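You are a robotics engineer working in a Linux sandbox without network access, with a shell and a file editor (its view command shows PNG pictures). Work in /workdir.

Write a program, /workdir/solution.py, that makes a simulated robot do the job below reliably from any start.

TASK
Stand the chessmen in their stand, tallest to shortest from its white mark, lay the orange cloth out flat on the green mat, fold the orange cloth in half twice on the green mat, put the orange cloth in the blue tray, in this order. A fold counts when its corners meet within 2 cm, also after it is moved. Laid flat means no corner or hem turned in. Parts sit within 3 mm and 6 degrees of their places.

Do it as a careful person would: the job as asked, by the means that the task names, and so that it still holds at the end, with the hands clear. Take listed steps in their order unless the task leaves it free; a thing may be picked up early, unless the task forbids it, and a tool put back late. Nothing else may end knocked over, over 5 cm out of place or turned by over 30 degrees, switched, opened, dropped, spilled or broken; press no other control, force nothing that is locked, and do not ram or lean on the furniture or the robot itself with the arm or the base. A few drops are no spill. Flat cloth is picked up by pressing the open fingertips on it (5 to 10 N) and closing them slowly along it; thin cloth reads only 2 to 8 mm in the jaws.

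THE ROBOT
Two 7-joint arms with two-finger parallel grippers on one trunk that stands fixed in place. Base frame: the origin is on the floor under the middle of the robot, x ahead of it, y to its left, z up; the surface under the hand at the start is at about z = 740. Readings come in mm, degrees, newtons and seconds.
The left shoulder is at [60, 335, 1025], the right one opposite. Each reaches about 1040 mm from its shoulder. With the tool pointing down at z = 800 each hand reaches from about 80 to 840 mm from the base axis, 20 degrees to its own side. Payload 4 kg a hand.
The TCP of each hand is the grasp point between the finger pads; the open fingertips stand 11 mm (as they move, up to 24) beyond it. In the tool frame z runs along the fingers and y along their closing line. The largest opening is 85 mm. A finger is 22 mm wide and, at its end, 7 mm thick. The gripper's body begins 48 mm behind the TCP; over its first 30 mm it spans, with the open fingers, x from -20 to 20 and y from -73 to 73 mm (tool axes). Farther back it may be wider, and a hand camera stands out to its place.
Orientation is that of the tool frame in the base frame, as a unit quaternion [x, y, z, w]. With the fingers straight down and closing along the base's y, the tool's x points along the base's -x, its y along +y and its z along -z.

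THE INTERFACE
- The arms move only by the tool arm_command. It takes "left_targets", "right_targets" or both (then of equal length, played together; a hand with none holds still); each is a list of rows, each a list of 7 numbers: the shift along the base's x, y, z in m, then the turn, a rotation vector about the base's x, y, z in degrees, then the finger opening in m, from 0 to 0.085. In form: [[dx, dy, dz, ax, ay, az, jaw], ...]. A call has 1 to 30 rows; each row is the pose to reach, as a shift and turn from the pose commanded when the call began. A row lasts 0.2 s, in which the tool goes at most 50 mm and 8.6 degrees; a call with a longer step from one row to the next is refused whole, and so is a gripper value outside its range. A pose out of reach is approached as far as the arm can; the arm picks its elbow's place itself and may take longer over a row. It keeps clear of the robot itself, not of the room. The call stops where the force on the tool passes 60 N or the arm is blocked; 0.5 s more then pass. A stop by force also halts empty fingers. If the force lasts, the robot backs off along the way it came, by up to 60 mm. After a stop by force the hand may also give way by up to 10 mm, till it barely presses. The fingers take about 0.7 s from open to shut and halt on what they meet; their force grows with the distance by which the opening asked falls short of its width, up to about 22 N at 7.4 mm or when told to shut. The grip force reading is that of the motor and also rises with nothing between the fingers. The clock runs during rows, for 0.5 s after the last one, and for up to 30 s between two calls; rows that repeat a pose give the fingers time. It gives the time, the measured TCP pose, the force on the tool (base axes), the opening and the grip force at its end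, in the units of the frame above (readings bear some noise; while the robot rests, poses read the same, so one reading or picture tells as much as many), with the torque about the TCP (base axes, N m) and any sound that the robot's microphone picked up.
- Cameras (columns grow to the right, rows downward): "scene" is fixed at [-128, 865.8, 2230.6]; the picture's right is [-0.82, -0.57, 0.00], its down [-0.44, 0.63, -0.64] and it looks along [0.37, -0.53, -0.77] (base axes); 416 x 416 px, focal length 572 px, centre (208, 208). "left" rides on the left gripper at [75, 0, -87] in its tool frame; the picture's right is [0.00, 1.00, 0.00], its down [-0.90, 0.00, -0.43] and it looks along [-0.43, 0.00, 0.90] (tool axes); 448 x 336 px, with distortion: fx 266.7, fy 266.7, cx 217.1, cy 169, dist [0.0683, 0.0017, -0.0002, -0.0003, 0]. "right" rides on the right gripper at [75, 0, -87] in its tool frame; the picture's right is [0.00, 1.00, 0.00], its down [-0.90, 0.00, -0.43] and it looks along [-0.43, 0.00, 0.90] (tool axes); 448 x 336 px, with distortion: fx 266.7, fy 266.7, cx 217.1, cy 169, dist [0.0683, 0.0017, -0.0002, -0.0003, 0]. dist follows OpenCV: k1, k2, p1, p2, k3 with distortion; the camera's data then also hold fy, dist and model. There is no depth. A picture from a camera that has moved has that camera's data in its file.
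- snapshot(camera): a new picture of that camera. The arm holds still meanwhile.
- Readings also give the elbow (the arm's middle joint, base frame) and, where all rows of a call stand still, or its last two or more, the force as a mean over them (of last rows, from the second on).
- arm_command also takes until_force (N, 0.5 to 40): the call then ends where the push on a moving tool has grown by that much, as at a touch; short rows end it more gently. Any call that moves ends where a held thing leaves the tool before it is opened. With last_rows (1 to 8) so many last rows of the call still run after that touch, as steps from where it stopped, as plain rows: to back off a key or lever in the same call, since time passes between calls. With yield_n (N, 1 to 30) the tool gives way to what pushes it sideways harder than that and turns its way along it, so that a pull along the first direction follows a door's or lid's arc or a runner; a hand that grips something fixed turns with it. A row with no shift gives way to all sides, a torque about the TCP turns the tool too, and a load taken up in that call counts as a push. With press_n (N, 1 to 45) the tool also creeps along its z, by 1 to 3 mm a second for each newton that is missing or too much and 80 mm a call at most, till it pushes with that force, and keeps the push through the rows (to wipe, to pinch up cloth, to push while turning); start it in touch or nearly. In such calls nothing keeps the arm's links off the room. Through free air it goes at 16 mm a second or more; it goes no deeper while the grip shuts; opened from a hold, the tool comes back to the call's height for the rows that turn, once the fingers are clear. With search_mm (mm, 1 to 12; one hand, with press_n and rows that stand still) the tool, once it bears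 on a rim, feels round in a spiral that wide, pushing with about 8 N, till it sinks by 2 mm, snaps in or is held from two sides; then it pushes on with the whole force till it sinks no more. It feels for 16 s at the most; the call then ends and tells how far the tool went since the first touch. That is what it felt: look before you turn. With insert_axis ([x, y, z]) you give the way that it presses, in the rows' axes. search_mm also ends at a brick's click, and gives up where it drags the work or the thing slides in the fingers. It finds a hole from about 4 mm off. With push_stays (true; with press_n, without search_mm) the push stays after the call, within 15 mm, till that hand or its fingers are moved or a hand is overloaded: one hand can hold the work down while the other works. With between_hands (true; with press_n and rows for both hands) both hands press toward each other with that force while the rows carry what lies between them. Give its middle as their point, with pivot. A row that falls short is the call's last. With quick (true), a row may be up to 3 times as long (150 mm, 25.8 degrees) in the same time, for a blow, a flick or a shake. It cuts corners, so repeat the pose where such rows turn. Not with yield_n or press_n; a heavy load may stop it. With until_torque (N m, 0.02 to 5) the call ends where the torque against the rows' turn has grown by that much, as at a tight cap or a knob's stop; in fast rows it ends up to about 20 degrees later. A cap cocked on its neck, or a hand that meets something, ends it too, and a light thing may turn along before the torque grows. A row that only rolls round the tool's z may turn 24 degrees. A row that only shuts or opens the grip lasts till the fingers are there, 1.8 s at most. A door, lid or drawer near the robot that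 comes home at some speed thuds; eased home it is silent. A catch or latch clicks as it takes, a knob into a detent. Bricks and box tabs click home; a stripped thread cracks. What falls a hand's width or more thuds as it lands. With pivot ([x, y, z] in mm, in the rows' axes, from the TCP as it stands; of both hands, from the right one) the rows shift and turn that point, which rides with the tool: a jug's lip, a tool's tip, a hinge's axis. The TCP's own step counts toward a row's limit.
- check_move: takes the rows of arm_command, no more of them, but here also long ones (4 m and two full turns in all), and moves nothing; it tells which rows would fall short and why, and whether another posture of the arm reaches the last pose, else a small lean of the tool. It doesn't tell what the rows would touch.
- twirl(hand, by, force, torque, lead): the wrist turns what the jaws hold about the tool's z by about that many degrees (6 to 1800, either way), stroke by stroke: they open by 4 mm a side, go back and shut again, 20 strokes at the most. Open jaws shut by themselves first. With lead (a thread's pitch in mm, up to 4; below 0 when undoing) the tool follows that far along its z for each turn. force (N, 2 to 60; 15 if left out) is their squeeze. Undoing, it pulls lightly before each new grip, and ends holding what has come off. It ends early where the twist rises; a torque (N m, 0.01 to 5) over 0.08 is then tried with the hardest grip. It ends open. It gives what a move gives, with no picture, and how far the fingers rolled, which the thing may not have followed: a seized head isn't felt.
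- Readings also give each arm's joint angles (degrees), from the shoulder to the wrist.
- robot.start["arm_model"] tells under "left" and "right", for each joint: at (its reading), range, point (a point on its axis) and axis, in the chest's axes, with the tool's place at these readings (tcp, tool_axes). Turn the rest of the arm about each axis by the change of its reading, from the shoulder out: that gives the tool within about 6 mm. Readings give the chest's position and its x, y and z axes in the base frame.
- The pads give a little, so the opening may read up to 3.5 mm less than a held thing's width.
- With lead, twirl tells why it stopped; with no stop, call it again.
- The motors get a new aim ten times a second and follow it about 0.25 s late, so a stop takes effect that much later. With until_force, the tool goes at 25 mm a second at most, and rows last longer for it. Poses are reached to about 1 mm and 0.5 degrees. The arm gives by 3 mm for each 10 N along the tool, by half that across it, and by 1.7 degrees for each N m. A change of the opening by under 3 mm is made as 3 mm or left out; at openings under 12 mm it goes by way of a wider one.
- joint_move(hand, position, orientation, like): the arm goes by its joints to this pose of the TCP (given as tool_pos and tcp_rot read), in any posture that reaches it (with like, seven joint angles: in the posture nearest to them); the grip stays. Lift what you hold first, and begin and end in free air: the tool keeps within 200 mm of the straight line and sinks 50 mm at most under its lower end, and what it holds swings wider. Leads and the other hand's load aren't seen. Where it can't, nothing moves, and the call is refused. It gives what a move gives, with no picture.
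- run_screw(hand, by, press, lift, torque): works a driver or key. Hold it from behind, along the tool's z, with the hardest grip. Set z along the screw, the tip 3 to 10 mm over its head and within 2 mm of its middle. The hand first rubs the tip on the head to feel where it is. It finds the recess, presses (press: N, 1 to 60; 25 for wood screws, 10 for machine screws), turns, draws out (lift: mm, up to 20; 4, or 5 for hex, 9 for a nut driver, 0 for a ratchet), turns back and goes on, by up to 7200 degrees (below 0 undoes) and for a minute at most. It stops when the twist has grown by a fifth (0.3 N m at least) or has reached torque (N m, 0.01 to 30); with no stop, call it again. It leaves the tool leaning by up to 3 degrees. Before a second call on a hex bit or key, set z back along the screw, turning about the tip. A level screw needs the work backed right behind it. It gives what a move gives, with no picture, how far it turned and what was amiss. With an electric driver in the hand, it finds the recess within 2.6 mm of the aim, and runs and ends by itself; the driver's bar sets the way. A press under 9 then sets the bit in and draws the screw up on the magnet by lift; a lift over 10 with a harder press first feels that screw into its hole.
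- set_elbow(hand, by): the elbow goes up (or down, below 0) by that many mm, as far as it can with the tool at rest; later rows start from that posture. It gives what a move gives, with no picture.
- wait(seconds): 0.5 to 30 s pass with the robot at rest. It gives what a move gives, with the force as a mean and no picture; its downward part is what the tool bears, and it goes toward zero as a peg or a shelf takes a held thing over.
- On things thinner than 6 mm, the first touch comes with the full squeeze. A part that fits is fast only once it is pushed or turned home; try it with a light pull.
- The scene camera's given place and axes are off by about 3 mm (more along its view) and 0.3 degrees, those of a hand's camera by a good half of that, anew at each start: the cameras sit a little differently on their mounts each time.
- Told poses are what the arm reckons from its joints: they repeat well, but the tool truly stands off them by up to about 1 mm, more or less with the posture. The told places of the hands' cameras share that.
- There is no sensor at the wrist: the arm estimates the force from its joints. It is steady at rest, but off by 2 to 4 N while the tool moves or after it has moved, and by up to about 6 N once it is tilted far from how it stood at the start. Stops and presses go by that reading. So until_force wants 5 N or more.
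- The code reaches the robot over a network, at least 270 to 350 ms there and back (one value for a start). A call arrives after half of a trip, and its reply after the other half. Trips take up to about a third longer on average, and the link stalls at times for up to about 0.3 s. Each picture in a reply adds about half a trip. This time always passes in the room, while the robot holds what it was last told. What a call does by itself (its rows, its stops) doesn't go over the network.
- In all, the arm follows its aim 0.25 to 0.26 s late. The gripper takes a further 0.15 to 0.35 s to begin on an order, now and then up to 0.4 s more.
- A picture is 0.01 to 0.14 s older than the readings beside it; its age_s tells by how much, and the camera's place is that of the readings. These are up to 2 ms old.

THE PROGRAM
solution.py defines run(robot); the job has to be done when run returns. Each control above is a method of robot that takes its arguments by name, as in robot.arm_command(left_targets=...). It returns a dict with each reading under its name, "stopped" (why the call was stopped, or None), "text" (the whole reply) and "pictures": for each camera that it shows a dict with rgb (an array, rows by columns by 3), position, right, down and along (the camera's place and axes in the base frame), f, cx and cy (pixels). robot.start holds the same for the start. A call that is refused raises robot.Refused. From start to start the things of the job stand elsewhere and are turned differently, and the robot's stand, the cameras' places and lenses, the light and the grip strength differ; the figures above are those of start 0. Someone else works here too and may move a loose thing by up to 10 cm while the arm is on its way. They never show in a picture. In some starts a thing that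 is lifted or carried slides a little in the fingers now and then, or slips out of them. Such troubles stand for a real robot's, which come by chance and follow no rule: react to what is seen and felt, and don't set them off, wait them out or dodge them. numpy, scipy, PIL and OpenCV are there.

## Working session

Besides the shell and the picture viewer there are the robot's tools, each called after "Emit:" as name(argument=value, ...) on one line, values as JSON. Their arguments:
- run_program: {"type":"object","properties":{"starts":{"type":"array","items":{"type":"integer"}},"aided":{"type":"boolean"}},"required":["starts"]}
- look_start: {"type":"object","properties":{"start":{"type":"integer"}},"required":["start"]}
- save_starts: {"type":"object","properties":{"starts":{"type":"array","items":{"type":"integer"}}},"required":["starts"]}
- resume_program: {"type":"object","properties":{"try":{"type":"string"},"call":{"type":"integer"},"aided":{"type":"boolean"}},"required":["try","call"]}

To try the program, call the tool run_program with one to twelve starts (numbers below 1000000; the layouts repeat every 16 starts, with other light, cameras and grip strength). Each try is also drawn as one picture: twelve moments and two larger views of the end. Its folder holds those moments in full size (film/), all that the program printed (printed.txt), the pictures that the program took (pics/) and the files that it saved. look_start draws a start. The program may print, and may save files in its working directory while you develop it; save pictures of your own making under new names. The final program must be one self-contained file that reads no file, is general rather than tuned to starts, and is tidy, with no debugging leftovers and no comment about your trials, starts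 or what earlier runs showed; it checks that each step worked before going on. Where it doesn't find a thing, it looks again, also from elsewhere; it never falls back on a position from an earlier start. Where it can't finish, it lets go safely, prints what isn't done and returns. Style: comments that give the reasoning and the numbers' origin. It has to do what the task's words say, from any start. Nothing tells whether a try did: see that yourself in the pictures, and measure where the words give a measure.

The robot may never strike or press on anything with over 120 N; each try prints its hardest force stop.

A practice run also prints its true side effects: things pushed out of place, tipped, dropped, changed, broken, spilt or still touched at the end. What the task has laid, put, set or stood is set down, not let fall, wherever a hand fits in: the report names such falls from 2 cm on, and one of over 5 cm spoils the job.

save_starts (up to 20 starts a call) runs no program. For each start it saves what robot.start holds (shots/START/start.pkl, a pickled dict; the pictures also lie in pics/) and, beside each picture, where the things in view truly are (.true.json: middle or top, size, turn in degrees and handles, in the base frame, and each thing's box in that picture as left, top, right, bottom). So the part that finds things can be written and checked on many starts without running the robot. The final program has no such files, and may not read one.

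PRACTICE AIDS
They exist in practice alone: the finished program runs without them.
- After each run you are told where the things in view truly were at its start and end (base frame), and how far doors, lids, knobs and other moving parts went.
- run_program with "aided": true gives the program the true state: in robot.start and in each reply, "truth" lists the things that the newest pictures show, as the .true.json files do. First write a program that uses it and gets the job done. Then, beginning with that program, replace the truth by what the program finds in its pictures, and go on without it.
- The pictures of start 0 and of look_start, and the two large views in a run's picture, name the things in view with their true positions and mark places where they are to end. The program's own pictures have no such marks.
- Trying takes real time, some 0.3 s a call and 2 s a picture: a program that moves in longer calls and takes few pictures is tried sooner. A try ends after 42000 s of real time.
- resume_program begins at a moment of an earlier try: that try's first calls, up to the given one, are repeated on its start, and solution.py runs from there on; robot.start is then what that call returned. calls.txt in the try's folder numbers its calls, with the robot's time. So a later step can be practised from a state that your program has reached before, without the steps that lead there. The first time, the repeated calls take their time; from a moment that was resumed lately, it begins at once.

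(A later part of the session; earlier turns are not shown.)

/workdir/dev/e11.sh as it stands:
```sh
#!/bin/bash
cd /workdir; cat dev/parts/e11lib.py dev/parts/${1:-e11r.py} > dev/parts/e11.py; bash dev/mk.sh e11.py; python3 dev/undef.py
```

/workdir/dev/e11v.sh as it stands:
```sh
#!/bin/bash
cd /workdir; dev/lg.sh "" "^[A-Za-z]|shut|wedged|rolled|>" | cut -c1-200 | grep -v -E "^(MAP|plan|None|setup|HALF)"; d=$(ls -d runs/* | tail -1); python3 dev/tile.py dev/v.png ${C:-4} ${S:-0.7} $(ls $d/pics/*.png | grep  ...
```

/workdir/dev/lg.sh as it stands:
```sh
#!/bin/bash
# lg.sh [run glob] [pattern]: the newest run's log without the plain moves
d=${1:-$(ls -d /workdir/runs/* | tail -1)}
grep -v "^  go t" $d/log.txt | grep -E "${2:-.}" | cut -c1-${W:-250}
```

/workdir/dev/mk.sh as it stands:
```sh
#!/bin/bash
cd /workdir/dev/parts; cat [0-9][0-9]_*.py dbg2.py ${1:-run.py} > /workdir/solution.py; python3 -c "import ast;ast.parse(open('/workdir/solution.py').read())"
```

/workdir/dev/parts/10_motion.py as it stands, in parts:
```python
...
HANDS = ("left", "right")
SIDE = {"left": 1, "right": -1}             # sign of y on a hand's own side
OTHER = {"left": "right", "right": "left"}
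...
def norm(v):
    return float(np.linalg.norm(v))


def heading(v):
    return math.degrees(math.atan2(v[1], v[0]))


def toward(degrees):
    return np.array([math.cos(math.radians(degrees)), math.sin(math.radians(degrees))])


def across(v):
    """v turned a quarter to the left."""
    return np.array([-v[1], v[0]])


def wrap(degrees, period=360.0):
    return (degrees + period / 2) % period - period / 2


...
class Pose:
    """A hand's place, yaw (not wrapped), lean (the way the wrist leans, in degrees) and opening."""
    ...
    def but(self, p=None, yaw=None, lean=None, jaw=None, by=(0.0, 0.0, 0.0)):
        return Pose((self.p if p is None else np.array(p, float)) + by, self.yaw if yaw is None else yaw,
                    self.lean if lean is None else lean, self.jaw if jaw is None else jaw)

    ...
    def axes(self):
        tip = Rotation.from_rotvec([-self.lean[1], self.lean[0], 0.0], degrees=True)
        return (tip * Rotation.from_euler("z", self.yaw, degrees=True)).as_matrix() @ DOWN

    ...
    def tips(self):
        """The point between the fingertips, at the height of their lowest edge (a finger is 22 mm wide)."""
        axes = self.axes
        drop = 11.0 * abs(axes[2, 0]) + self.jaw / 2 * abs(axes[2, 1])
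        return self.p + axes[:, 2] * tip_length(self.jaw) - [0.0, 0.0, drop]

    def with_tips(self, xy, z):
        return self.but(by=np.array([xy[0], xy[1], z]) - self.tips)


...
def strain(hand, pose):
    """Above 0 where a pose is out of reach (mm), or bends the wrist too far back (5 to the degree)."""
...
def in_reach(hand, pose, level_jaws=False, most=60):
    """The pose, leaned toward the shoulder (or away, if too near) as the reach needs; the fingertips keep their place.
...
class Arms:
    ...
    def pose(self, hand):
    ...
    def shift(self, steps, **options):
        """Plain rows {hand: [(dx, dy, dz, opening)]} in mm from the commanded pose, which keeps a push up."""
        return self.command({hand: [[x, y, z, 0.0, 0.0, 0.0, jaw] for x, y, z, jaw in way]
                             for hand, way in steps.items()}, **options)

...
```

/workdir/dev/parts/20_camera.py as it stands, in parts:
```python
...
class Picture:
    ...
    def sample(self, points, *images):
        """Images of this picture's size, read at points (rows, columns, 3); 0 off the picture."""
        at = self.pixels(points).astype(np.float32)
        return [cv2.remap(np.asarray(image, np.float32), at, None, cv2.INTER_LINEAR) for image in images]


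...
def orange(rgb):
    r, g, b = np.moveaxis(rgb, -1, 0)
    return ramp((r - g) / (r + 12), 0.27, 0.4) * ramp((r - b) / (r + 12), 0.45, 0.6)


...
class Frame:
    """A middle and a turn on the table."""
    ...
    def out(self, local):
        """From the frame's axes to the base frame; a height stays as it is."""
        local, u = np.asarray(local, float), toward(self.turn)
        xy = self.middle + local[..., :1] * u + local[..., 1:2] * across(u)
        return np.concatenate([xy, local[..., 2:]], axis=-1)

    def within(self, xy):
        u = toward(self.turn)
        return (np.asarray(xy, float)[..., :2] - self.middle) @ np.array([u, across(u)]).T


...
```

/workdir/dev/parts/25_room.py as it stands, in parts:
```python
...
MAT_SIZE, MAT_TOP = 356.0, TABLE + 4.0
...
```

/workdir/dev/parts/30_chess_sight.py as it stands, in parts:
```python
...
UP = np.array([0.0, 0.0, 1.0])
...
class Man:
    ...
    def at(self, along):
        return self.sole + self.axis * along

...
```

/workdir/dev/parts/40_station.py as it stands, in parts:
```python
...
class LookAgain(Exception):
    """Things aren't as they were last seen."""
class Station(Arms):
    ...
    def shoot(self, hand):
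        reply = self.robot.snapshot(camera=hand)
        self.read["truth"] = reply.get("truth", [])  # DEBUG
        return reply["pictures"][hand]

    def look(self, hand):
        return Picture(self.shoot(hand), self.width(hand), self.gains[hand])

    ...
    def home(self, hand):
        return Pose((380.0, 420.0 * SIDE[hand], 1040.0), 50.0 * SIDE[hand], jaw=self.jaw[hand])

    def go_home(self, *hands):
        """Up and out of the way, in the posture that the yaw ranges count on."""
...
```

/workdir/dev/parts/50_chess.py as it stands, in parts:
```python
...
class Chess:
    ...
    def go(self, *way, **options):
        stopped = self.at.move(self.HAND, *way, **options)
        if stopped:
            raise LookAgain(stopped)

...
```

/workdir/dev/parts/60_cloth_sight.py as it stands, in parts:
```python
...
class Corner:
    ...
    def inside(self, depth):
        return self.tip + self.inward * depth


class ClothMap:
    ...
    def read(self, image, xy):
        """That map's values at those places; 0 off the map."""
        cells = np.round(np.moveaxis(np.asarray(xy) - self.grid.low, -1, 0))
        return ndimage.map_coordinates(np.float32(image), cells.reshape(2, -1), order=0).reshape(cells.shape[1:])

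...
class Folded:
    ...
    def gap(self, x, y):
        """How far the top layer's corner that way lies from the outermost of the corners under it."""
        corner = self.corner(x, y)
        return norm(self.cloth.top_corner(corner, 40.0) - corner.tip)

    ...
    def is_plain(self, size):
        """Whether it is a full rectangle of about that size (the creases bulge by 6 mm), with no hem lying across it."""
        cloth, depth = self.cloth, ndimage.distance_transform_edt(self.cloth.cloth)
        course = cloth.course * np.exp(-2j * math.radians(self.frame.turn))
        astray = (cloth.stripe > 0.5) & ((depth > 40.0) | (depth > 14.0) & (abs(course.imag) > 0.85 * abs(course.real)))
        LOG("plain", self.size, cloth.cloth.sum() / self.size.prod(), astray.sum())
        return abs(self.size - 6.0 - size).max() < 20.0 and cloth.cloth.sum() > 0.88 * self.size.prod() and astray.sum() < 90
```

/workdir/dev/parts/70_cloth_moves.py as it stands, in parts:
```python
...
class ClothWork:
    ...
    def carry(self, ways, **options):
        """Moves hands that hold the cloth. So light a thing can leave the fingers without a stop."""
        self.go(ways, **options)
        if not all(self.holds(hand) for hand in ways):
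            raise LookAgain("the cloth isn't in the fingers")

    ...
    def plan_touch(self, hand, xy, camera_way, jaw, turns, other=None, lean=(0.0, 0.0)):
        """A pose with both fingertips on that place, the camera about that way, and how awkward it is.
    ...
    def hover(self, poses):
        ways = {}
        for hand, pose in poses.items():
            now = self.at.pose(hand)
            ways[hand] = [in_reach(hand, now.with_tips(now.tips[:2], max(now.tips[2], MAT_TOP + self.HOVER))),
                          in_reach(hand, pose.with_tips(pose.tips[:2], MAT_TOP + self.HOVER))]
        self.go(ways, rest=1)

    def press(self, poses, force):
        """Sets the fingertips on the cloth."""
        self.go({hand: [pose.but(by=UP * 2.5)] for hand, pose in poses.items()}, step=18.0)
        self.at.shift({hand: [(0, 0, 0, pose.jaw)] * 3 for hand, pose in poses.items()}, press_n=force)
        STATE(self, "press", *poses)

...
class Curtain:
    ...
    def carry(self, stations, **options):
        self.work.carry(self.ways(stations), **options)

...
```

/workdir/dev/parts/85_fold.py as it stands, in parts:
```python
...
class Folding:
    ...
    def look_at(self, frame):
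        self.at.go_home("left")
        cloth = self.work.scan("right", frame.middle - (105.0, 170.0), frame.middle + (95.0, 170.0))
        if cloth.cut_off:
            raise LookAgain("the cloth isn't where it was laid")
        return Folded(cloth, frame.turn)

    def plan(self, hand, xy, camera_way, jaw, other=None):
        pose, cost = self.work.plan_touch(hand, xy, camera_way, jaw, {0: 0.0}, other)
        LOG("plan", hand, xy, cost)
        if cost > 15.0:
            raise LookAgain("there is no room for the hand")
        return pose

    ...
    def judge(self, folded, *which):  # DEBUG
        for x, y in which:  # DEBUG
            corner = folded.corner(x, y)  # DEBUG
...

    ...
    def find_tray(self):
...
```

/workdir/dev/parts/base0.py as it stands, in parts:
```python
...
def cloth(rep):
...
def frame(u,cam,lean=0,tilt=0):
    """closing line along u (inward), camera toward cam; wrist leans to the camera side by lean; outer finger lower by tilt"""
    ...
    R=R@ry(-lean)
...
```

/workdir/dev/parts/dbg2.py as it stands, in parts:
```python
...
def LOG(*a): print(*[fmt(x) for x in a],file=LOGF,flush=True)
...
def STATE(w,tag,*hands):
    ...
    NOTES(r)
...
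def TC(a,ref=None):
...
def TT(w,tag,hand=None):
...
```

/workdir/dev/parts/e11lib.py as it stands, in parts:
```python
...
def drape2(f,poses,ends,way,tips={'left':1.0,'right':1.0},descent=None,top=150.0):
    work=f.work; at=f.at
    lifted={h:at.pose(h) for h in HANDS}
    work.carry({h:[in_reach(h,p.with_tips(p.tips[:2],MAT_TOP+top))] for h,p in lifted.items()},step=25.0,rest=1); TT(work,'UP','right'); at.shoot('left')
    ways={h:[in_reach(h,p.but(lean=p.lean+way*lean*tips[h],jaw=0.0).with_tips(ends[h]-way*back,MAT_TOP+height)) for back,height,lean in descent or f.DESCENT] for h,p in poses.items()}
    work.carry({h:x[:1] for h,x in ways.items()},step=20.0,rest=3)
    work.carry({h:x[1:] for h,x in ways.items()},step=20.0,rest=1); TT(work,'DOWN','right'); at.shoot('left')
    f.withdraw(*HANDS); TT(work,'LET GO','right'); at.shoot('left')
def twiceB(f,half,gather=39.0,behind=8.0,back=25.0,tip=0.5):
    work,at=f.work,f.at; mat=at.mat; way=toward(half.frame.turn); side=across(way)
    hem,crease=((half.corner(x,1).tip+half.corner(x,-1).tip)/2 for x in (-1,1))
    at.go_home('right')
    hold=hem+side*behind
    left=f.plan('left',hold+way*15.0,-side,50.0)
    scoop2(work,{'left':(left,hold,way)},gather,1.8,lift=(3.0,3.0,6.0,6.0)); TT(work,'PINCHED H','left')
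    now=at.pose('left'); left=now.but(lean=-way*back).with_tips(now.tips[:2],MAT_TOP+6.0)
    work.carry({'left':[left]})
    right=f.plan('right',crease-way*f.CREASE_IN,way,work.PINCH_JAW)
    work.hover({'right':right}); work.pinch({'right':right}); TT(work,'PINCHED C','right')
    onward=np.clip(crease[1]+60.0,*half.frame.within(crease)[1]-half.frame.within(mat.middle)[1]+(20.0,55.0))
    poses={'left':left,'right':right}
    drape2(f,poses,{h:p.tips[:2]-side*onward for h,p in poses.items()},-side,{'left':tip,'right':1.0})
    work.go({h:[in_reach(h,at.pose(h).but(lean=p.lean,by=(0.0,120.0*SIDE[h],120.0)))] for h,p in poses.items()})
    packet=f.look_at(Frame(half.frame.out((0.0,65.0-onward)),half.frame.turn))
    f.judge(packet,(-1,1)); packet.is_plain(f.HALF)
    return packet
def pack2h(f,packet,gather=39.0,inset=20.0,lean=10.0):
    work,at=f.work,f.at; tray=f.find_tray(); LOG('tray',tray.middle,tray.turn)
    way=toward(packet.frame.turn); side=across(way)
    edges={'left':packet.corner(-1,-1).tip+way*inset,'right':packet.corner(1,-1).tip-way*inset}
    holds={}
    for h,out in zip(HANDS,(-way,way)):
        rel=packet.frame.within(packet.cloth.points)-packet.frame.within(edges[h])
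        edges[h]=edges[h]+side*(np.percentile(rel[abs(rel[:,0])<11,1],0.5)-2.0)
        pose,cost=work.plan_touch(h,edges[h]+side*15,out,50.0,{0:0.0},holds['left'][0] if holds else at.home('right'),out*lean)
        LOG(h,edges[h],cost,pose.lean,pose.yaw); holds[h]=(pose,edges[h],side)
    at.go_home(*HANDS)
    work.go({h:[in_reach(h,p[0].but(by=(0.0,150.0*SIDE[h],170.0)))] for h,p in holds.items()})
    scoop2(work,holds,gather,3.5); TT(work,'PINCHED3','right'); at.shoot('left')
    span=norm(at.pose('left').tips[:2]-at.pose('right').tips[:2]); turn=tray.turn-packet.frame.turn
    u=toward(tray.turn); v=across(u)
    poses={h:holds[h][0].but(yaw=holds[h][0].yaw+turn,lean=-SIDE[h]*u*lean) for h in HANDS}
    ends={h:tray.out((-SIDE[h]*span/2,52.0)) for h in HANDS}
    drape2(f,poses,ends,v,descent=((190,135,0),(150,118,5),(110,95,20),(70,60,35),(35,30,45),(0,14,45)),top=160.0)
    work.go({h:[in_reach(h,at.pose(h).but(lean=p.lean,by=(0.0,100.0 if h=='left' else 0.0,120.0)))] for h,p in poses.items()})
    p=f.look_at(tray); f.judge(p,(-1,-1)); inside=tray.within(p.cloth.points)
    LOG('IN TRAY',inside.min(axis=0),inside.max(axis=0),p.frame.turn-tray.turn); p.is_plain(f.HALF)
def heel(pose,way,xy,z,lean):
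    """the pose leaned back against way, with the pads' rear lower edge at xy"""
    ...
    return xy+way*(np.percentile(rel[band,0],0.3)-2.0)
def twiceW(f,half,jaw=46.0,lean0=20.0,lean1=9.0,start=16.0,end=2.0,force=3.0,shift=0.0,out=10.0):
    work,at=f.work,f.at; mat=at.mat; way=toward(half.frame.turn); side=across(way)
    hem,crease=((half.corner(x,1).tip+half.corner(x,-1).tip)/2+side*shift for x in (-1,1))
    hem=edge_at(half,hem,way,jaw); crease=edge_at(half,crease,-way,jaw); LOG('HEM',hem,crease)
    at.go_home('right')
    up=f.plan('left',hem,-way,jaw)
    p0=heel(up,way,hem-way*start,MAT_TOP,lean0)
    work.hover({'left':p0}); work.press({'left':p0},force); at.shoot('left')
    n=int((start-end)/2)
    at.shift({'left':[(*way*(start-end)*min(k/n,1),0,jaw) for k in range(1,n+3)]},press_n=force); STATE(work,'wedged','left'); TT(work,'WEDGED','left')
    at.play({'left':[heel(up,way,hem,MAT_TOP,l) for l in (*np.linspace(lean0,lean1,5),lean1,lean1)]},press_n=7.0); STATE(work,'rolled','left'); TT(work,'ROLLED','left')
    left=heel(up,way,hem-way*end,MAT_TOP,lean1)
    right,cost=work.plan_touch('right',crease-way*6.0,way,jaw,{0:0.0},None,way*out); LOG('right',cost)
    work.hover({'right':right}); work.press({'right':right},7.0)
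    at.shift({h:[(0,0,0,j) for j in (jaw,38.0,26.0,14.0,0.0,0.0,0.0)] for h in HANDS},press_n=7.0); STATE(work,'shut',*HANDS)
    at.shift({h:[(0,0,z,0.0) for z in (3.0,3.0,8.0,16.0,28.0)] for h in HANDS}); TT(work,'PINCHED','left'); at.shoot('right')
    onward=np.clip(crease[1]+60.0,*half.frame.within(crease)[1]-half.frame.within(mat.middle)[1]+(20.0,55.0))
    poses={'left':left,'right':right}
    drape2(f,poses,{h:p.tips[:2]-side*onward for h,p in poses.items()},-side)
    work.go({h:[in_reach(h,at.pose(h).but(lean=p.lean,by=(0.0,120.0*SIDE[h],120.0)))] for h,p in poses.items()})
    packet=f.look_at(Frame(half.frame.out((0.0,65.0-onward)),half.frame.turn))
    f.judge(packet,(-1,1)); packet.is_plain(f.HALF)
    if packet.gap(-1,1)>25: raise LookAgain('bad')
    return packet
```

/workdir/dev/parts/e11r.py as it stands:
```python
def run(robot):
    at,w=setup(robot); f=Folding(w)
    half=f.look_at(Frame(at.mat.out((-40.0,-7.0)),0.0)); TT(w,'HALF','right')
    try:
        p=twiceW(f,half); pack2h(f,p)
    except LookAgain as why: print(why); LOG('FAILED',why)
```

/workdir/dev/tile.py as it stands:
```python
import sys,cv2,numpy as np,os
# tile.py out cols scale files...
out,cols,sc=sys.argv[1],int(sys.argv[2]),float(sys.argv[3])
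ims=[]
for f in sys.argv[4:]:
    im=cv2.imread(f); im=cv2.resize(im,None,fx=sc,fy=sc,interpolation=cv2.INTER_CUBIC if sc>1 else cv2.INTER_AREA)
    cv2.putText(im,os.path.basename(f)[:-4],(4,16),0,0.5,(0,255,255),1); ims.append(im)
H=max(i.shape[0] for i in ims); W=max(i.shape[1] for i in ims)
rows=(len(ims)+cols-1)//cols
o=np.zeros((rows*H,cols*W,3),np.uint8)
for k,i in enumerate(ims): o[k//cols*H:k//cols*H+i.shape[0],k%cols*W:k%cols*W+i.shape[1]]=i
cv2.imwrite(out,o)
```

View /workdir/dev/v.png

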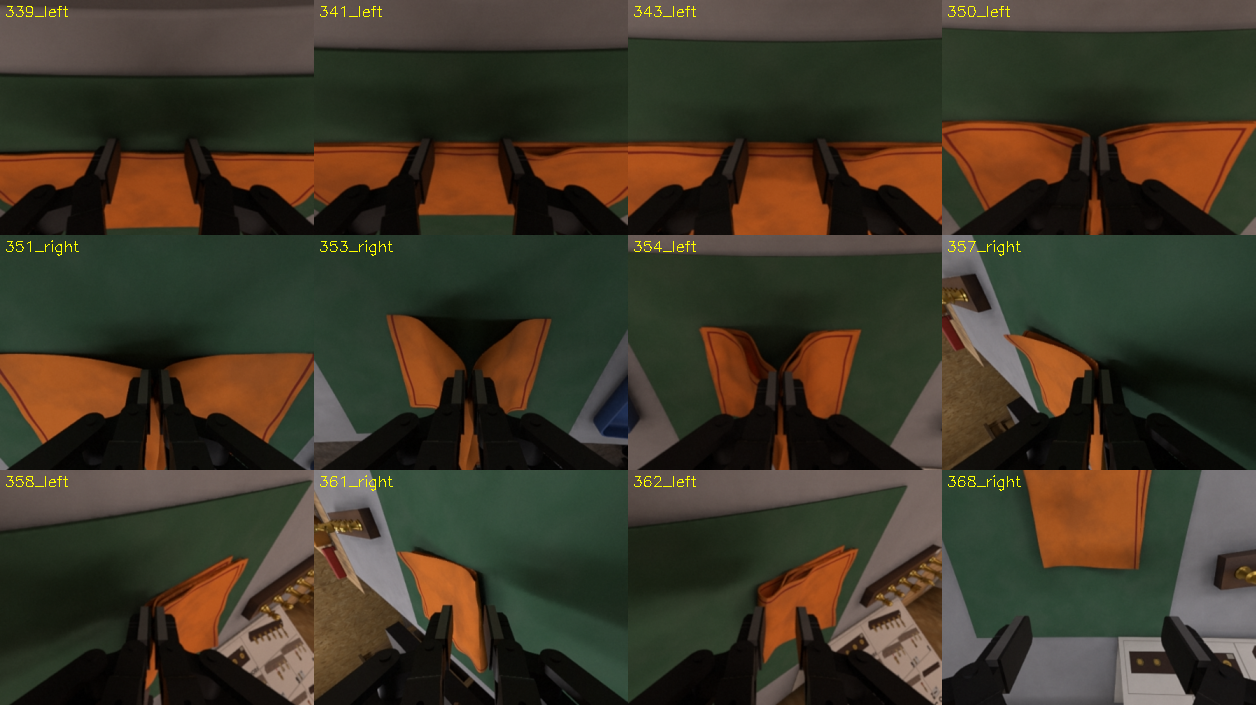

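```bash
cd /workdir && cat > /tmp/c.py <<'EOF'
exec(open('/workdir/dev/parts/10_motion.py').read())
np.set_printoptions(precision=1,suppress=True)
for name,L,R,zs in (('fold2',((503,-89),-9),((641,-89),10),(772,797,822,847,894)),('tray',((525,-87),-12),((627,-80),11),(772,800,826,852,878,904)),('old',((492,-89),-18),((641,-88),0),(772,894))):
    l0=Pose((0,0,0),0,(L[1],0),0).with_tips(L[0],zs[0]); r0=Pose((0,0,0),-180,(R[1],0),0).with_tips(R[0],zs[0])
    l1=in_reach('left',l0.with_tips(L[0],zs[-1])); r1=in_reach('right',r0.with_tips(R[0],zs[-1]))
    print(name,l1.lean,r1.lean)
    for k,f in enumerate(np.linspace(0,1,6)):
        l=Pose(l0.p+(l1.p-l0.p)*f,0,l0.lean+(l1.lean-l0.lean)*f,0); r=Pose(r0.p+(r1.p-r0.p)*f,-180,r0.lean+(r1.lean-r0.lean)*f,0)
        print('  row',k,[round(norm((l.p-l.axes[:,2]*d)-(r.p-r.axes[:,2]*d))) for d in (0,60,120,200,310)])
EOF
python3 /tmp/c.py; grep -h "meet the other arm" runs/0[6-9]*/log.txt | wc -l
```

```text
fold2 [-9.  0.] [10.  0.]
  row 0 [146, 166, 185, 212, 248]
  row 1 [146, 166, 185, 212, 248]
  row 2 [146, 166, 185, 212, 248]
  row 3 [146, 166, 185, 212, 248]
  row 4 [146, 166, 185, 212, 248]
  row 5 [146, 166, 185, 212, 248]
tray [-12.   0.] [11.  0.]
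  row 0 [112, 136, 159, 191, 235]
  row 1 [112, 136, 159, 191, 235]
  row 2 [112, 136, 159, 191, 235]
  row 3 [112, 136, 159, 191, 235]
  row 4 [112, 136, 159, 191, 235]
  row 5 [112, 136, 159, 191, 235]
old [-18.   0.] [0. 0.]
  row 0 [156, 175, 193, 218, 252]
  row 1 [156, 175, 193, 218, 252]
  row 2 [156, 175, 193, 218, 252]
  row 3 [156, 175, 193, 218, 252]
  row 4 [156, 175, 193, 218, 252]
  row 5 [156, 175, 193, 218, 252]
20
```

```bash
cd /workdir && python3 - <<'EOF'
p='dev/parts/e11lib.py'; s=open(p).read()
s=s.replace("work.carry({h:[in_reach(h,p.with_tips(p.tips[:2],MAT_TOP+top))] for h,p in lifted.items()},step=25.0,rest=1)",
 "work.carry({h:[in_reach(h,p.but(lean=poses[h].lean).with_tips(p.tips[:2],MAT_TOP+z)) for z in (70.0,top)] for h,p in lifted.items()},step=25.0,rest=1)")
s=s.replace("""    poses={'left':left,'right':right}
    drape2(f,poses,{h:p.tips[:2]-side*onward for h,p in poses.items()},-side)
""","""    ends={h:at.pose(h).tips[:2]-side*onward for h in HANDS}
    poses={'left':left.but(lean=-way*20.0),'right':right.but(lean=(0.0,0.0))}
    drape2(f,poses,ends,-side)
""").replace("shift=0.0,out=10.0","shift=0.0,out=5.0")
s=s.replace("lean=-SIDE[h]*u*lean) for h in HANDS}","lean=-u*(22.0 if h=='left' else 0.0)) for h in HANDS}")
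s=s.replace("if packet.gap(-1,1)>25: raise LookAgain('bad')\n","if (TC(at) or [0]*5)[4]>40: raise LookAgain('bad')\n")
open(p,'w').write(s)
EOF
bash dev/e11.sh
```

```text
(no output)
```

Emit:
resume_program(try="063_start58", call=276, aided=true)

```text
start 58: the program ran to its end; ended at 650 s after 44 calls; force stops 0; side effects: none; picture: runs/096_start58/film.png
truly, at the start (base frame, mm): walnut display stand middle [637.0, 287.0, 750.0], turned -81.0 degrees; brass king middle [475.0, 137.0, 780.0], turned -68.0 degrees; brass queen middle [476.0, 380.0, 775.0], turned 122.0 degrees; brass bishop middle [550.0, 230.0, 770.0], turned -24.0 degrees; brass rook middle [550.0, 143.0, 765.0], turned 138.0 degrees; brass pawn middle [481.0, 196.0, 761.0], turned 138.0 degrees; brass pawn middle [460.0, 331.0, 761.0], turned -12.0 degrees; orange cloth middle [835.0, -335.0, 758.0], its own corners [[755.0, -291.0, 749.0], [752.0, -386.0, 751.0], [935.0, -331.0, 741.0], [875.0, -206.0, 741.0]], 35% lying open; green mat top [612.0, -80.0, 744.0], turned 90.0 degrees; blue tray top [556.0, -390.0, 744.0], turned 85.0 degrees; blue tray middle [556.0, -390.0, 752.0], turned -95.0 degrees
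truly, at the end (base frame, mm): walnut display stand middle [637.0, 288.0, 750.0], turned -82.0 degrees; brass king middle [622.0, 392.0, 792.0], turned -52.0 degrees; brass queen middle [628.0, 350.0, 787.0], turned 142.0 degrees; brass bishop middle [634.0, 309.0, 782.0], turned -4.0 degrees; brass rook middle [640.0, 267.0, 777.0], turned 157.0 degrees; brass pawn middle [646.0, 226.0, 773.0], turned 155.0 degrees; brass pawn middle [652.0, 184.0, 773.0], turned 4.0 degrees; orange cloth middle [595.0, -25.0, 757.0], its own corners [[612.0, 0.0, 745.0], [591.0, 50.0, 745.0], [507.0, 27.0, 746.0], [496.0, 21.0, 745.0]], 30% lying open; green mat top [612.0, -80.0, 744.0], turned 90.0 degrees; blue tray top [556.0, -390.0, 744.0], turned 85.0 degrees; blue tray middle [556.0, -390.0, 752.0], turned -95.0 degrees; red tape gun middle [509.0, 697.0, 769.0], turned 5.0 degrees
bad
```

```bash
cd /workdir && bash dev/e11v.sh '10,17p;21,32p'
```

```text
HEM [492.9 -89.3] [646.1 -88. ]
  wedged t588 l [495 -90 768] y0 l20 F [-3. -0.4 2.8] w46.8
WEDGED c588 46.80 85.20 [[[501 -237 747] [497 60 745] [499 59 747] [500 -234 756]] top 756.00 max 297.03 pairs 3.16]
  rolled t591 l [501 -91 767] y0 l9 F [-3.2 0.7 6.1] w46.8
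ROLLED c591 46.80 85.20 [[[501 -237 748] [497 60 745] [498 58 747] [501 -234 756]] top 756.00 max 297.03 pairs 3.00]
right 0.50
  shut t609 l [502 -90 770] y0 l9 F [-1.8 1.3 6.9] w2.4 r [643 -88 769] y-180 l5 F [0.4 -2.3 6.6] w3.1
PINCHED c612 2.40 1.90 [[[515 -232 747] [509 55 745] [502 37 747] [508 -213 756]] top 788.00 max 287.06 pairs 20.25]
UP c615 2.40 1.90 [[[592 -167 747] [562 -30 745] [503 -72 771] [501 -101 775]] top 918.00 max 140.25 pairs 112.41]
DOWN c624 2.40 1.60 [[[612 0 745] [591 50 745] [508 25 745] [496 21 745]] top 790.00 max 117.89 pairs 54.23]
LET GO c628 22.30 21.60 [[[612 0 745] [591 50 745] [507 27 746] [496 21 745]] top 787.00 max 117.89 pairs 54.23]
JUDGE [496.3 19.2] [508.1 26.8] [196.2 185.1] 1.74 [[[612 0 745] [591 50 745] [507 27 746] [496 21 745]] top 787.00 max 117.89 pairs 54.23]
plain [196.2 185.1] 0.75 0
FAILED bad
```

View /workdir/dev/v.png

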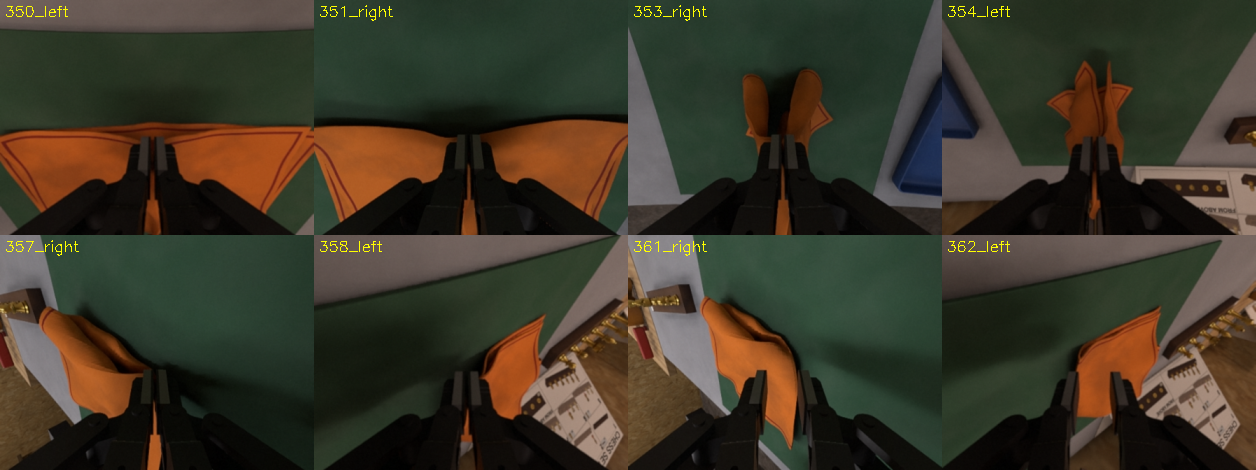

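```bash
cd /workdir && python3 - <<'EOF'
import cv2,numpy as np,glob
rows=[]
for d in ('095','096'):
    fs=sorted(glob.glob(f'runs/{d}_start58/pics/*_left.png'))[:4]
    rows.append(np.hstack([cv2.resize((255*(cv2.imread(f)[165:265,105:335]/200.)**0.6).clip(0,255).astype(np.uint8),None,fx=2,fy=2,interpolation=cv2.INTER_CUBIC) for f in fs[:3]]))
    rows.append(np.hstack([cv2.resize((255*(cv2.imread(f)[185:245,a:a+115]/200.)**0.6).clip(0,255).astype(np.uint8),None,fx=4,fy=4,interpolation=cv2.INTER_CUBIC) for f,a in ((fs[1],235),(fs[2],235),(fs[2],100))]))
cv2.imwrite('dev/v.png',np.vstack(rows))
EOF
```

```text
(no output)
```

View /workdir/dev/v.png

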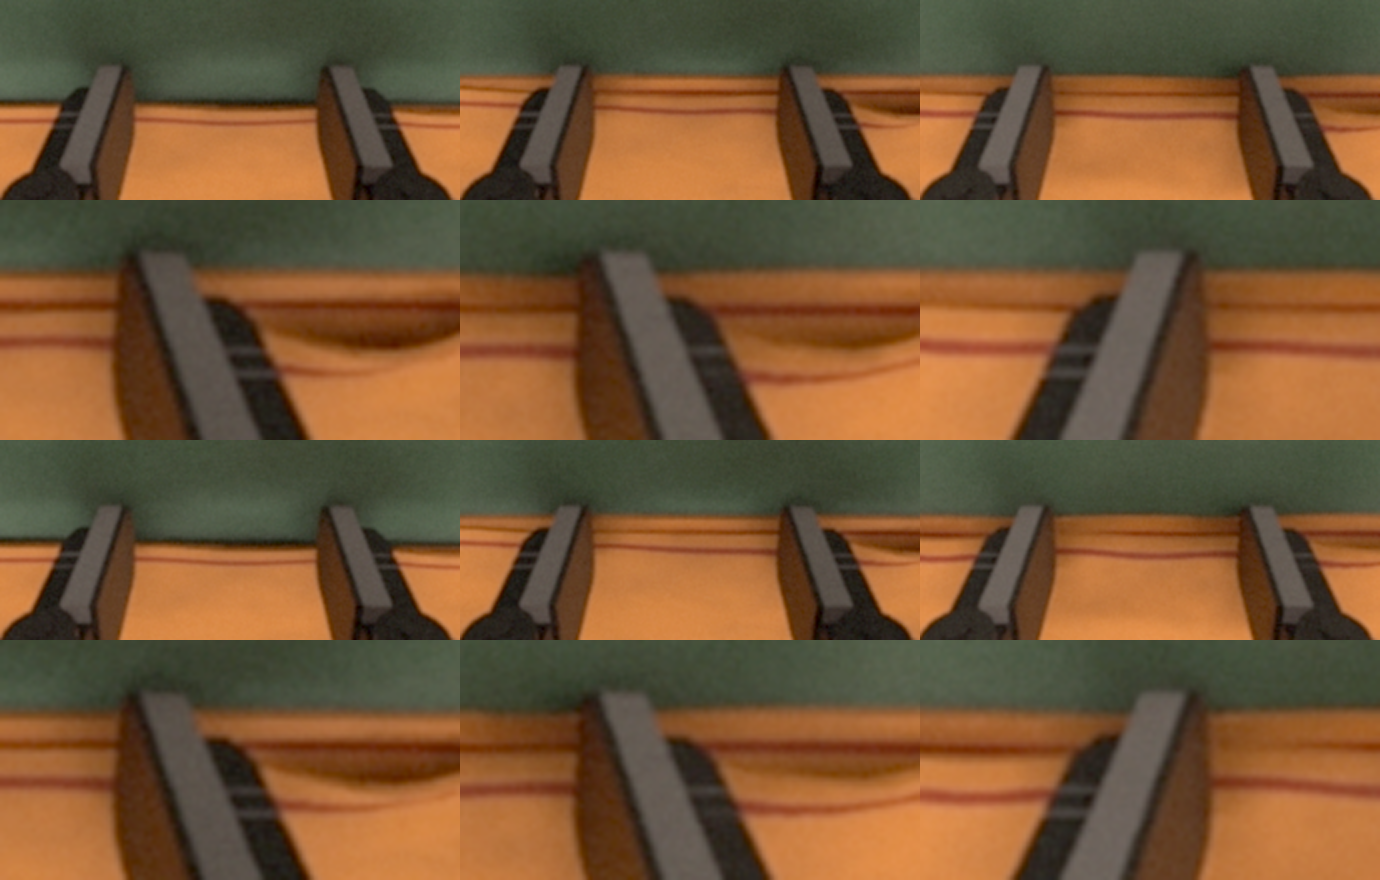

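```bash
cd /workdir && python3 - <<'EOF'
p='dev/parts/e11lib.py'; s=open(p).read()
a=s.index("    p0=heel(up,way,hem-way*start"); b=s.index("    right,cost=work.plan_touch('right',crease-way*6.0")
s=s[:a]+"""    left=heel(up,way,hem-way*start,MAT_TOP,lean0)
    work.hover({'left':left}); work.press({'left':left},force)
    pic=at.look('left'); now=at.pose('left'); fr=Frame(now.tips[:2]-way*11*math.cos(math.radians(lean0)),heading(way))
    d=np.arange(0.0,40.0,0.25)
    pts=fr.out(np.stack([*np.meshgrid(d,(-15.0,-12.0,12.0,15.0)),np.full((4,len(d)),MAT_TOP+1.0)],-1))
    share,=pic.sample(pts,orange(pic.rgb)); gaps=(share<0.5).cumprod(axis=1).sum(axis=1)*0.25
    e=np.median(gaps); LOG('GAPS',gaps,'hem at',fr.out((e,0.0)),'tips z',now.tips[2])
    n=max(int((e-end)/2),1)
    at.shift({'left':[(*way*(e-end)*min(k/n,1),0,jaw) for k in range(1,n+3)]},press_n=force); STATE(work,'wedged','left'); TT(work,'WEDGED','left')
    at.shift({'left':[(0,0,3.0,jaw)]*2+[(*way*(end+over)*k,3.0,jaw) for k in (0.33,0.67,1,1,1)]}); STATE(work,'rolled','left')
    at.shift({'left':[(0,0,0,jaw)]*3},press_n=7.0); STATE(work,'rolled','left'); TT(work,'STEPPED','left')
"""+s[b:]
s=s.replace("lean0=20.0,lean1=9.0,start=16.0,end=2.0,","lean0=25.0,over=4.0,start=14.0,end=3.5,").replace("out=5.0","out=0.0").replace("left.but(lean=-way*20.0),'right'","left,'right'")
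open(p,'w').write(s)
EOF
bash dev/e11.sh
```

```text
(no output)
```

Emit:
resume_program(try="063_start58", call=276, aided=true)

```text
start 58: the program ran to its end; ended at 719 s after 76 calls; force stops 0; side effects: none; picture: runs/097_start58/film.png
truly, at the start (base frame, mm): walnut display stand middle [637.0, 287.0, 750.0], turned -81.0 degrees; brass king middle [475.0, 137.0, 780.0], turned -68.0 degrees; brass queen middle [476.0, 380.0, 775.0], turned 122.0 degrees; brass bishop middle [550.0, 230.0, 770.0], turned -24.0 degrees; brass rook middle [550.0, 143.0, 765.0], turned 138.0 degrees; brass pawn middle [481.0, 196.0, 761.0], turned 138.0 degrees; brass pawn middle [460.0, 331.0, 761.0], turned -12.0 degrees; orange cloth middle [835.0, -335.0, 758.0], its own corners [[755.0, -291.0, 749.0], [752.0, -386.0, 751.0], [935.0, -331.0, 741.0], [875.0, -206.0, 741.0]], 35% lying open; green mat top [612.0, -80.0, 744.0], turned 90.0 degrees; blue tray top [556.0, -390.0, 744.0], turned 85.0 degrees; blue tray middle [556.0, -390.0, 752.0], turned -95.0 degrees
truly, at the end (base frame, mm): walnut display stand middle [637.0, 288.0, 750.0], turned -82.0 degrees; brass king middle [622.0, 392.0, 792.0], turned -52.0 degrees; brass queen middle [628.0, 350.0, 787.0], turned 142.0 degrees; brass bishop middle [634.0, 309.0, 782.0], turned -4.0 degrees; brass rook middle [640.0, 267.0, 777.0], turned 157.0 degrees; brass pawn middle [646.0, 226.0, 773.0], turned 155.0 degrees; brass pawn middle [652.0, 184.0, 773.0], turned 4.0 degrees; orange cloth middle [555.0, -393.0, 750.0], its own corners [[477.0, -462.0, 749.0], [490.0, -464.0, 745.0], [476.0, -432.0, 745.0], [486.0, -464.0, 759.0]], 27% lying open; green mat top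 [612.0, -80.0, 744.0], turned 90.0 degrees; blue tray top [556.0, -390.0, 744.0], turned 85.0 degrees; blue tray middle [556.0, -390.0, 752.0], turned -95.0 degrees
```

```bash
cd /workdir && bash dev/e11v.sh '8,17p;21,30p'
```

```text
HEM [493. -89.3] [646. -88.]
GAPS [14.2 15.2 15.5 15.2] hem at [495.8 -89. ] tips z 744.32
  wedged t588 l [492 -90 768] y0 l25 F [-2.5 -0.7 2.2] w46.4
WEDGED c588 46.40 85.20 [[[501 -237 747] [497 60 745] [499 60 747] [500 -235 756]] top 756.00 max 297.03 pairs 2.24]
  rolled t591 l [501 -90 770] y0 l25 F [-0.6 -0.9 -0.7] w46.4
  rolled t592 l [502 -90 770] y0 l25 F [-4.5 0.4 6.7] w46.8
STEPPED c592 46.80 85.20 [[[501 -237 747] [497 60 745] [498 58 747] [501 -234 755]] top 755.00 max 297.03 pairs 3.00]
right 0.00
  shut t611 l [504 -89 771] y0 l25 F [-1.1 1. 7.5] w6.5 r [642 -90 770] y-180 l0 F [-0.8 -3.4 6.6] w4.3
PINCHED c613 3.60 1.60 [[[507 -216 747] [500 38 745] [502 37 747] [508 -213 756]] top 788.00 max 254.10 pairs 3.16]
UP c617 3.60 1.60 [[[503 -97 763] [502 -84 762] [504 -76 767] [508 -104 770]] top 914.00 max 28.28 pairs 8.60 [[1 -13 1] [0 0 0] [2 8 5] [6 -20 8]]]
DOWN c626 3.60 1.60 [[[505 32 745] [502 33 747] [504 30 749] [504 24 745]] top 775.00 max 9.22 pairs 6.00 [[0 0 0] [-3 1 2] [-1 -2 4] [-1 -8 0]]]
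LET GO c630 21.60 21.60 [[[505 32 745] [502 33 747] [504 30 749] [504 24 745]] top 768.00 max 9.22 pairs 6.00 [[0 0 0] [-3 1 2] [-1 -2 4] [-1 -8 0]]]
JUDGE [502.7 31.8] [504.8 29.3] [148. 154.] 0.00 [[[505 32 745] [502 33 747] [504 30 749] [504 24 745]] top 768.00 max 9.22 pairs 6.00 [[0 0 0] [-3 1 2] [-1 -2 4] [-1 -8 0]]]
plain [148. 154.] 0.95 0
tray [554.5 -390. ] -5.20
left [529.7 -121.5] 1.00 [-10. 0.] -0.00
right [613.2 -118.5] 1.00 [10. 0.] -180.00
  shut t674 l [530 -94 773] y-0 l12 F [-0.8 -4.6 9.3] w13.2 r [618 -90 771] y-180 l11 F [-0.8 -2.3 10. ] w14.4
PINCHED3 c677 5.20 13.70 [[[503 44 745] [501 45 748] [497 31 749] [502 36 745]] top 788.00 max 14.56 pairs 7.07 [[0 0 0] [-2 1 3] [-6 -13 4] [-1 -8 0]]]
UP c680 5.20 13.70 [[[503 -60 775] [511 -53 774] [505 -45 802] [511 -71 776]] top 930.00 max 26.68 pairs 13.60 [[-8 -7 1] [0 0 0] [-6 8 28] [0 -18 2]]]
DOWN c693 5.20 13.70 [[[477 -461 749] [490 -464 745] [476 -432 745] [486 -463 758]] top 776.00 max 34.93 pairs 29.02 [[-13 3 4] [0 0 0] [-14 32 0] [-4 1 13]]]
LET GO c697 22.10 21.60 [[[477 -462 749] [490 -464 745] [476 -432 745] [486 -464 759]] top 771.00 max 34.93 pairs 30.02 [[-13 2 4] [0 0 0] [-14 32 0] [-4 0 14]]]
JUDGE [477. -459.4] [486.4 -464.3] [152.2 161.3] -8.00 [[[477 -462 749] [490 -464 745] [476 -432 745] [486 -464 759]] top 771.00 max 34.93 pairs 30.02 [[-13 2 4] [0 0 0] [-14 32 0] [-4 0 14]]]
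IN TRAY [-74.4 -87.4] [77. 78.8] -2.80
plain [152.2 161.3] 0.92 0
```

View /workdir/dev/v.png

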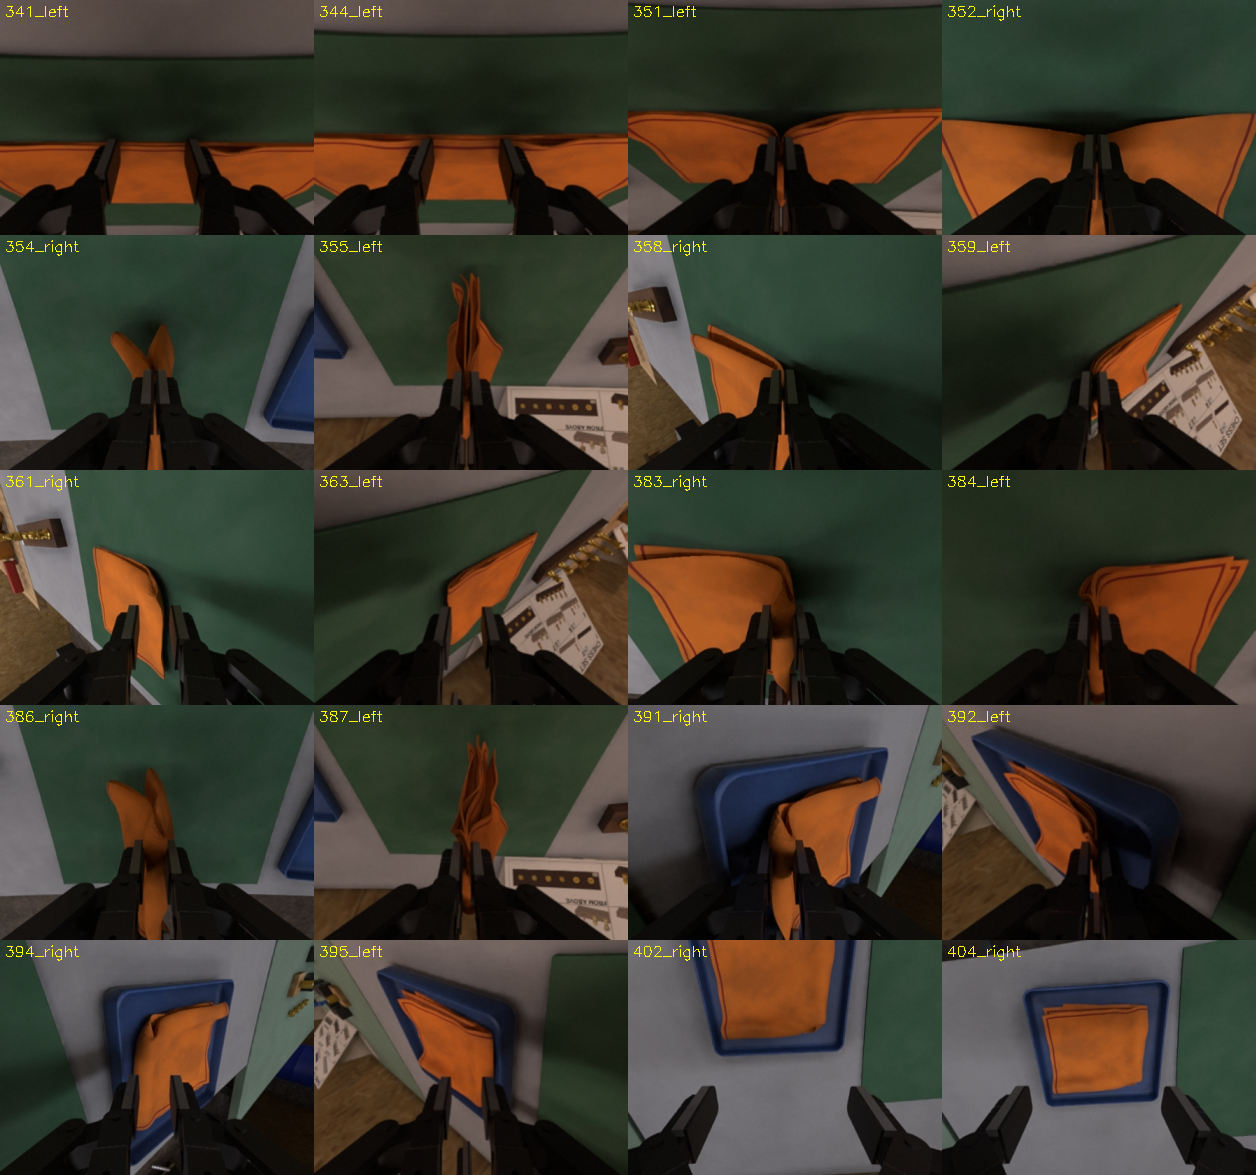

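```bash
cd /workdir && cat > /tmp/c.py <<'EOF'
exec(open('/workdir/dev/parts/10_motion.py').read())
import glob,json
np.set_printoptions(precision=0,suppress=True)
seen={}
for d in sorted(glob.glob('shots/*'),key=lambda d:int(d.split('/')[1])):
    n=int(d.split('/')[1])
    for f in glob.glob(d+'/**/*.true.json',recursive=True):
        T=json.load(open(f)); T=T if isinstance(T,list) else T.get('things',T)
        for t in T:
            if 'tray' in t['name'] and 'centre' in t: seen[n]=(np.array(t['centre'][:2]),wrap(t['yaw'],90.0))
for n,(c,yaw) in seen.items():
    u=toward(yaw); v=across(u); out=[]
    for y,z in ((-50,15),(50,15),(-75,125)):
        xy=c-u*52+v*y
        p=in_reach('left',Pose((0,0,0),yaw,-u*20,0).with_tips(xy,744+z),most=80); out+=[p.lean@u,p.lean@v,strain('left',p)]
    print(n,c,round(yaw),np.array(out))
EOF
python3 /tmp/c.py
```

```text
0 [ 482. -406.] 3 [-28.  20.  -4. -22.   4.  -3. -30.  26.  -1.]
1 [ 492. -479.] 7 [-31.  38.  -1. -26.  18.  -2. -33.  45.  -4.]
2 [ 431. -339.] 4 [-23.   8.  -5. -20.   0. -57. -25.  14.  -6.]
3 [ 413. -266.] -14 [ -20.    0.  -89.  -20.    0. -172.  -20.    0.  -50.]
4 [ 466. -359.] 13 [-24.  18.  -4. -20.  -0.  -3. -25.  24.  -5.]
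5 [ 443. -307.] 13 [-22.   8.  -5. -20.  -0. -59. -23.  15.  -5.]
6 [ 559. -392.] -19 [-30.   9.  -5. -20.   0.  -3. -33.  12.  -2.]
7 [ 448. -380.] -2 [-25.  11.  -1. -20.   0. -28. -28.  17.  -3.]
8 [ 438. -330.] 8 [-23.   9.  -5. -20.  -0. -53. -24.  14.  -0.]
9 [ 437. -260.] 5 [ -20.    0.  -30.  -20.    0. -127.  -21.    2.   -1.]
10 [ 556. -390.] -5 [-31.  17.  -5. -22.   2.  -0. -34.  22.  -4.]
11 [ 511. -360.] 4 [-26.  15.  -3. -20.   0. -10. -29.  20.  -0.]
12 [ 436. -352.] -6 [-22.   4.  -4. -20.  -0. -68. -25.  10.  -0.]
13 [ 425. -435.] -8 [-29.  16.  -3. -21.   1.  -2. -31.  21.  -1.]
14 [ 508. -329.] -17 [-20.   0.  -6. -20.   0. -80. -24.   4.  -5.]
15 [ 511. -456.] -11 [-35.  20.  -1. -26.   7.  -4. -38.  25.  -1.]
17 [ 492. -479.] 7 [-31.  38.  -1. -26.  18.  -2. -33.  45.  -4.]
19 [ 413. -266.] -14 [ -20.    0.  -89.  -20.    0. -172.  -20.    0.  -50.]
```

```bash
cd /workdir && cat >> dev/parts/e11lib.py <<'EOF'
def packR(f,packet,inset=18.0,lean=10.0,jaw=34.0,tip=45.0,deep=13.0,end=58.0):
    work,at=f.work,f.at; tray=f.find_tray(); LOG('tray',tray.middle,tray.turn)
    way=toward(packet.frame.turn); side=across(way)
    rel=packet.frame.within(packet.cloth.points); near=rel[rel[:,1]<rel[:,1].min()+35]
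    xs={'left':np.percentile(near[:,0],2)+inset-4,'right':np.percentile(near[:,0],98)-inset+4}
    poses={}
    for h,out in zip(HANDS,(-way,way)):
        edge=packet.frame.out((xs[h],np.percentile(rel[abs(rel[:,0]-xs[h])<11,1],1.0)-2.0))
        up=f.plan(h,edge,out,jaw,at.home(OTHER[h]))
        poses[h]=up.but(lean=out*lean-side*tip).with_tips(edge+side*(jaw/2*math.cos(math.radians(tip))-10.0),MAT_TOP+5.0)
        LOG(h,edge,strain(h,poses[h]))
    at.go_home(*HANDS)
    work.go({h:[in_reach(h,p.but(lean=(p.lean[0],0.0),by=(0.0,150.0*SIDE[h],170.0)))] for h,p in poses.items()})
    work.hover(poses); work.go({h:[p.but(by=UP*10),p] for h,p in poses.items()},step=15.0,rest=2); TT(work,'BEFORE','right'); at.shoot('left')
    work.go({h:[p.but(by=(*side*(10.0+deep),0.0))] for h,p in poses.items()},step=4.0,rest=2); TT(work,'UNDER','right'); at.shoot('left')
    at.shift({h:[(0,0,0,j) for j in (24.0,14.0,0.0,0.0,0.0)] for h in HANDS}); STATE(work,'shut',*HANDS); TT(work,'PINCHED3','right'); at.shoot('left')
    span=norm(at.pose('left').tips[:2]-at.pose('right').tips[:2]); turn=tray.turn-packet.frame.turn
    u=toward(tray.turn); v=across(u)
    poses={h:poses[h].but(yaw=poses[h].yaw+turn,lean=-u*(22.0 if h=='left' else 0.0)) for h in HANDS}
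    ends={h:tray.out((-SIDE[h]*span/2,end)) for h in HANDS}
    drape2(f,poses,ends,v,descent=((175,165,0),(175,140,0),(150,125,5),(110,98,20),(70,60,35),(35,30,45),(0,12,45)),top=170.0)
    work.go({h:[in_reach(h,at.pose(h).but(lean=p.lean,by=(0.0,100.0 if h=='left' else 0.0,120.0)))] for h,p in poses.items()})
    p=f.look_at(tray); f.judge(p,(-1,-1)); inside=tray.within(p.cloth.points)
    LOG('IN TRAY',inside.min(axis=0),inside.max(axis=0),p.frame.turn-tray.turn); p.is_plain(f.HALF)
EOF
sed -i 's/pack2h(f,p)/packR(f,p)/' dev/parts/e11r.py; bash dev/e11.sh
```

```text
(no output)
```

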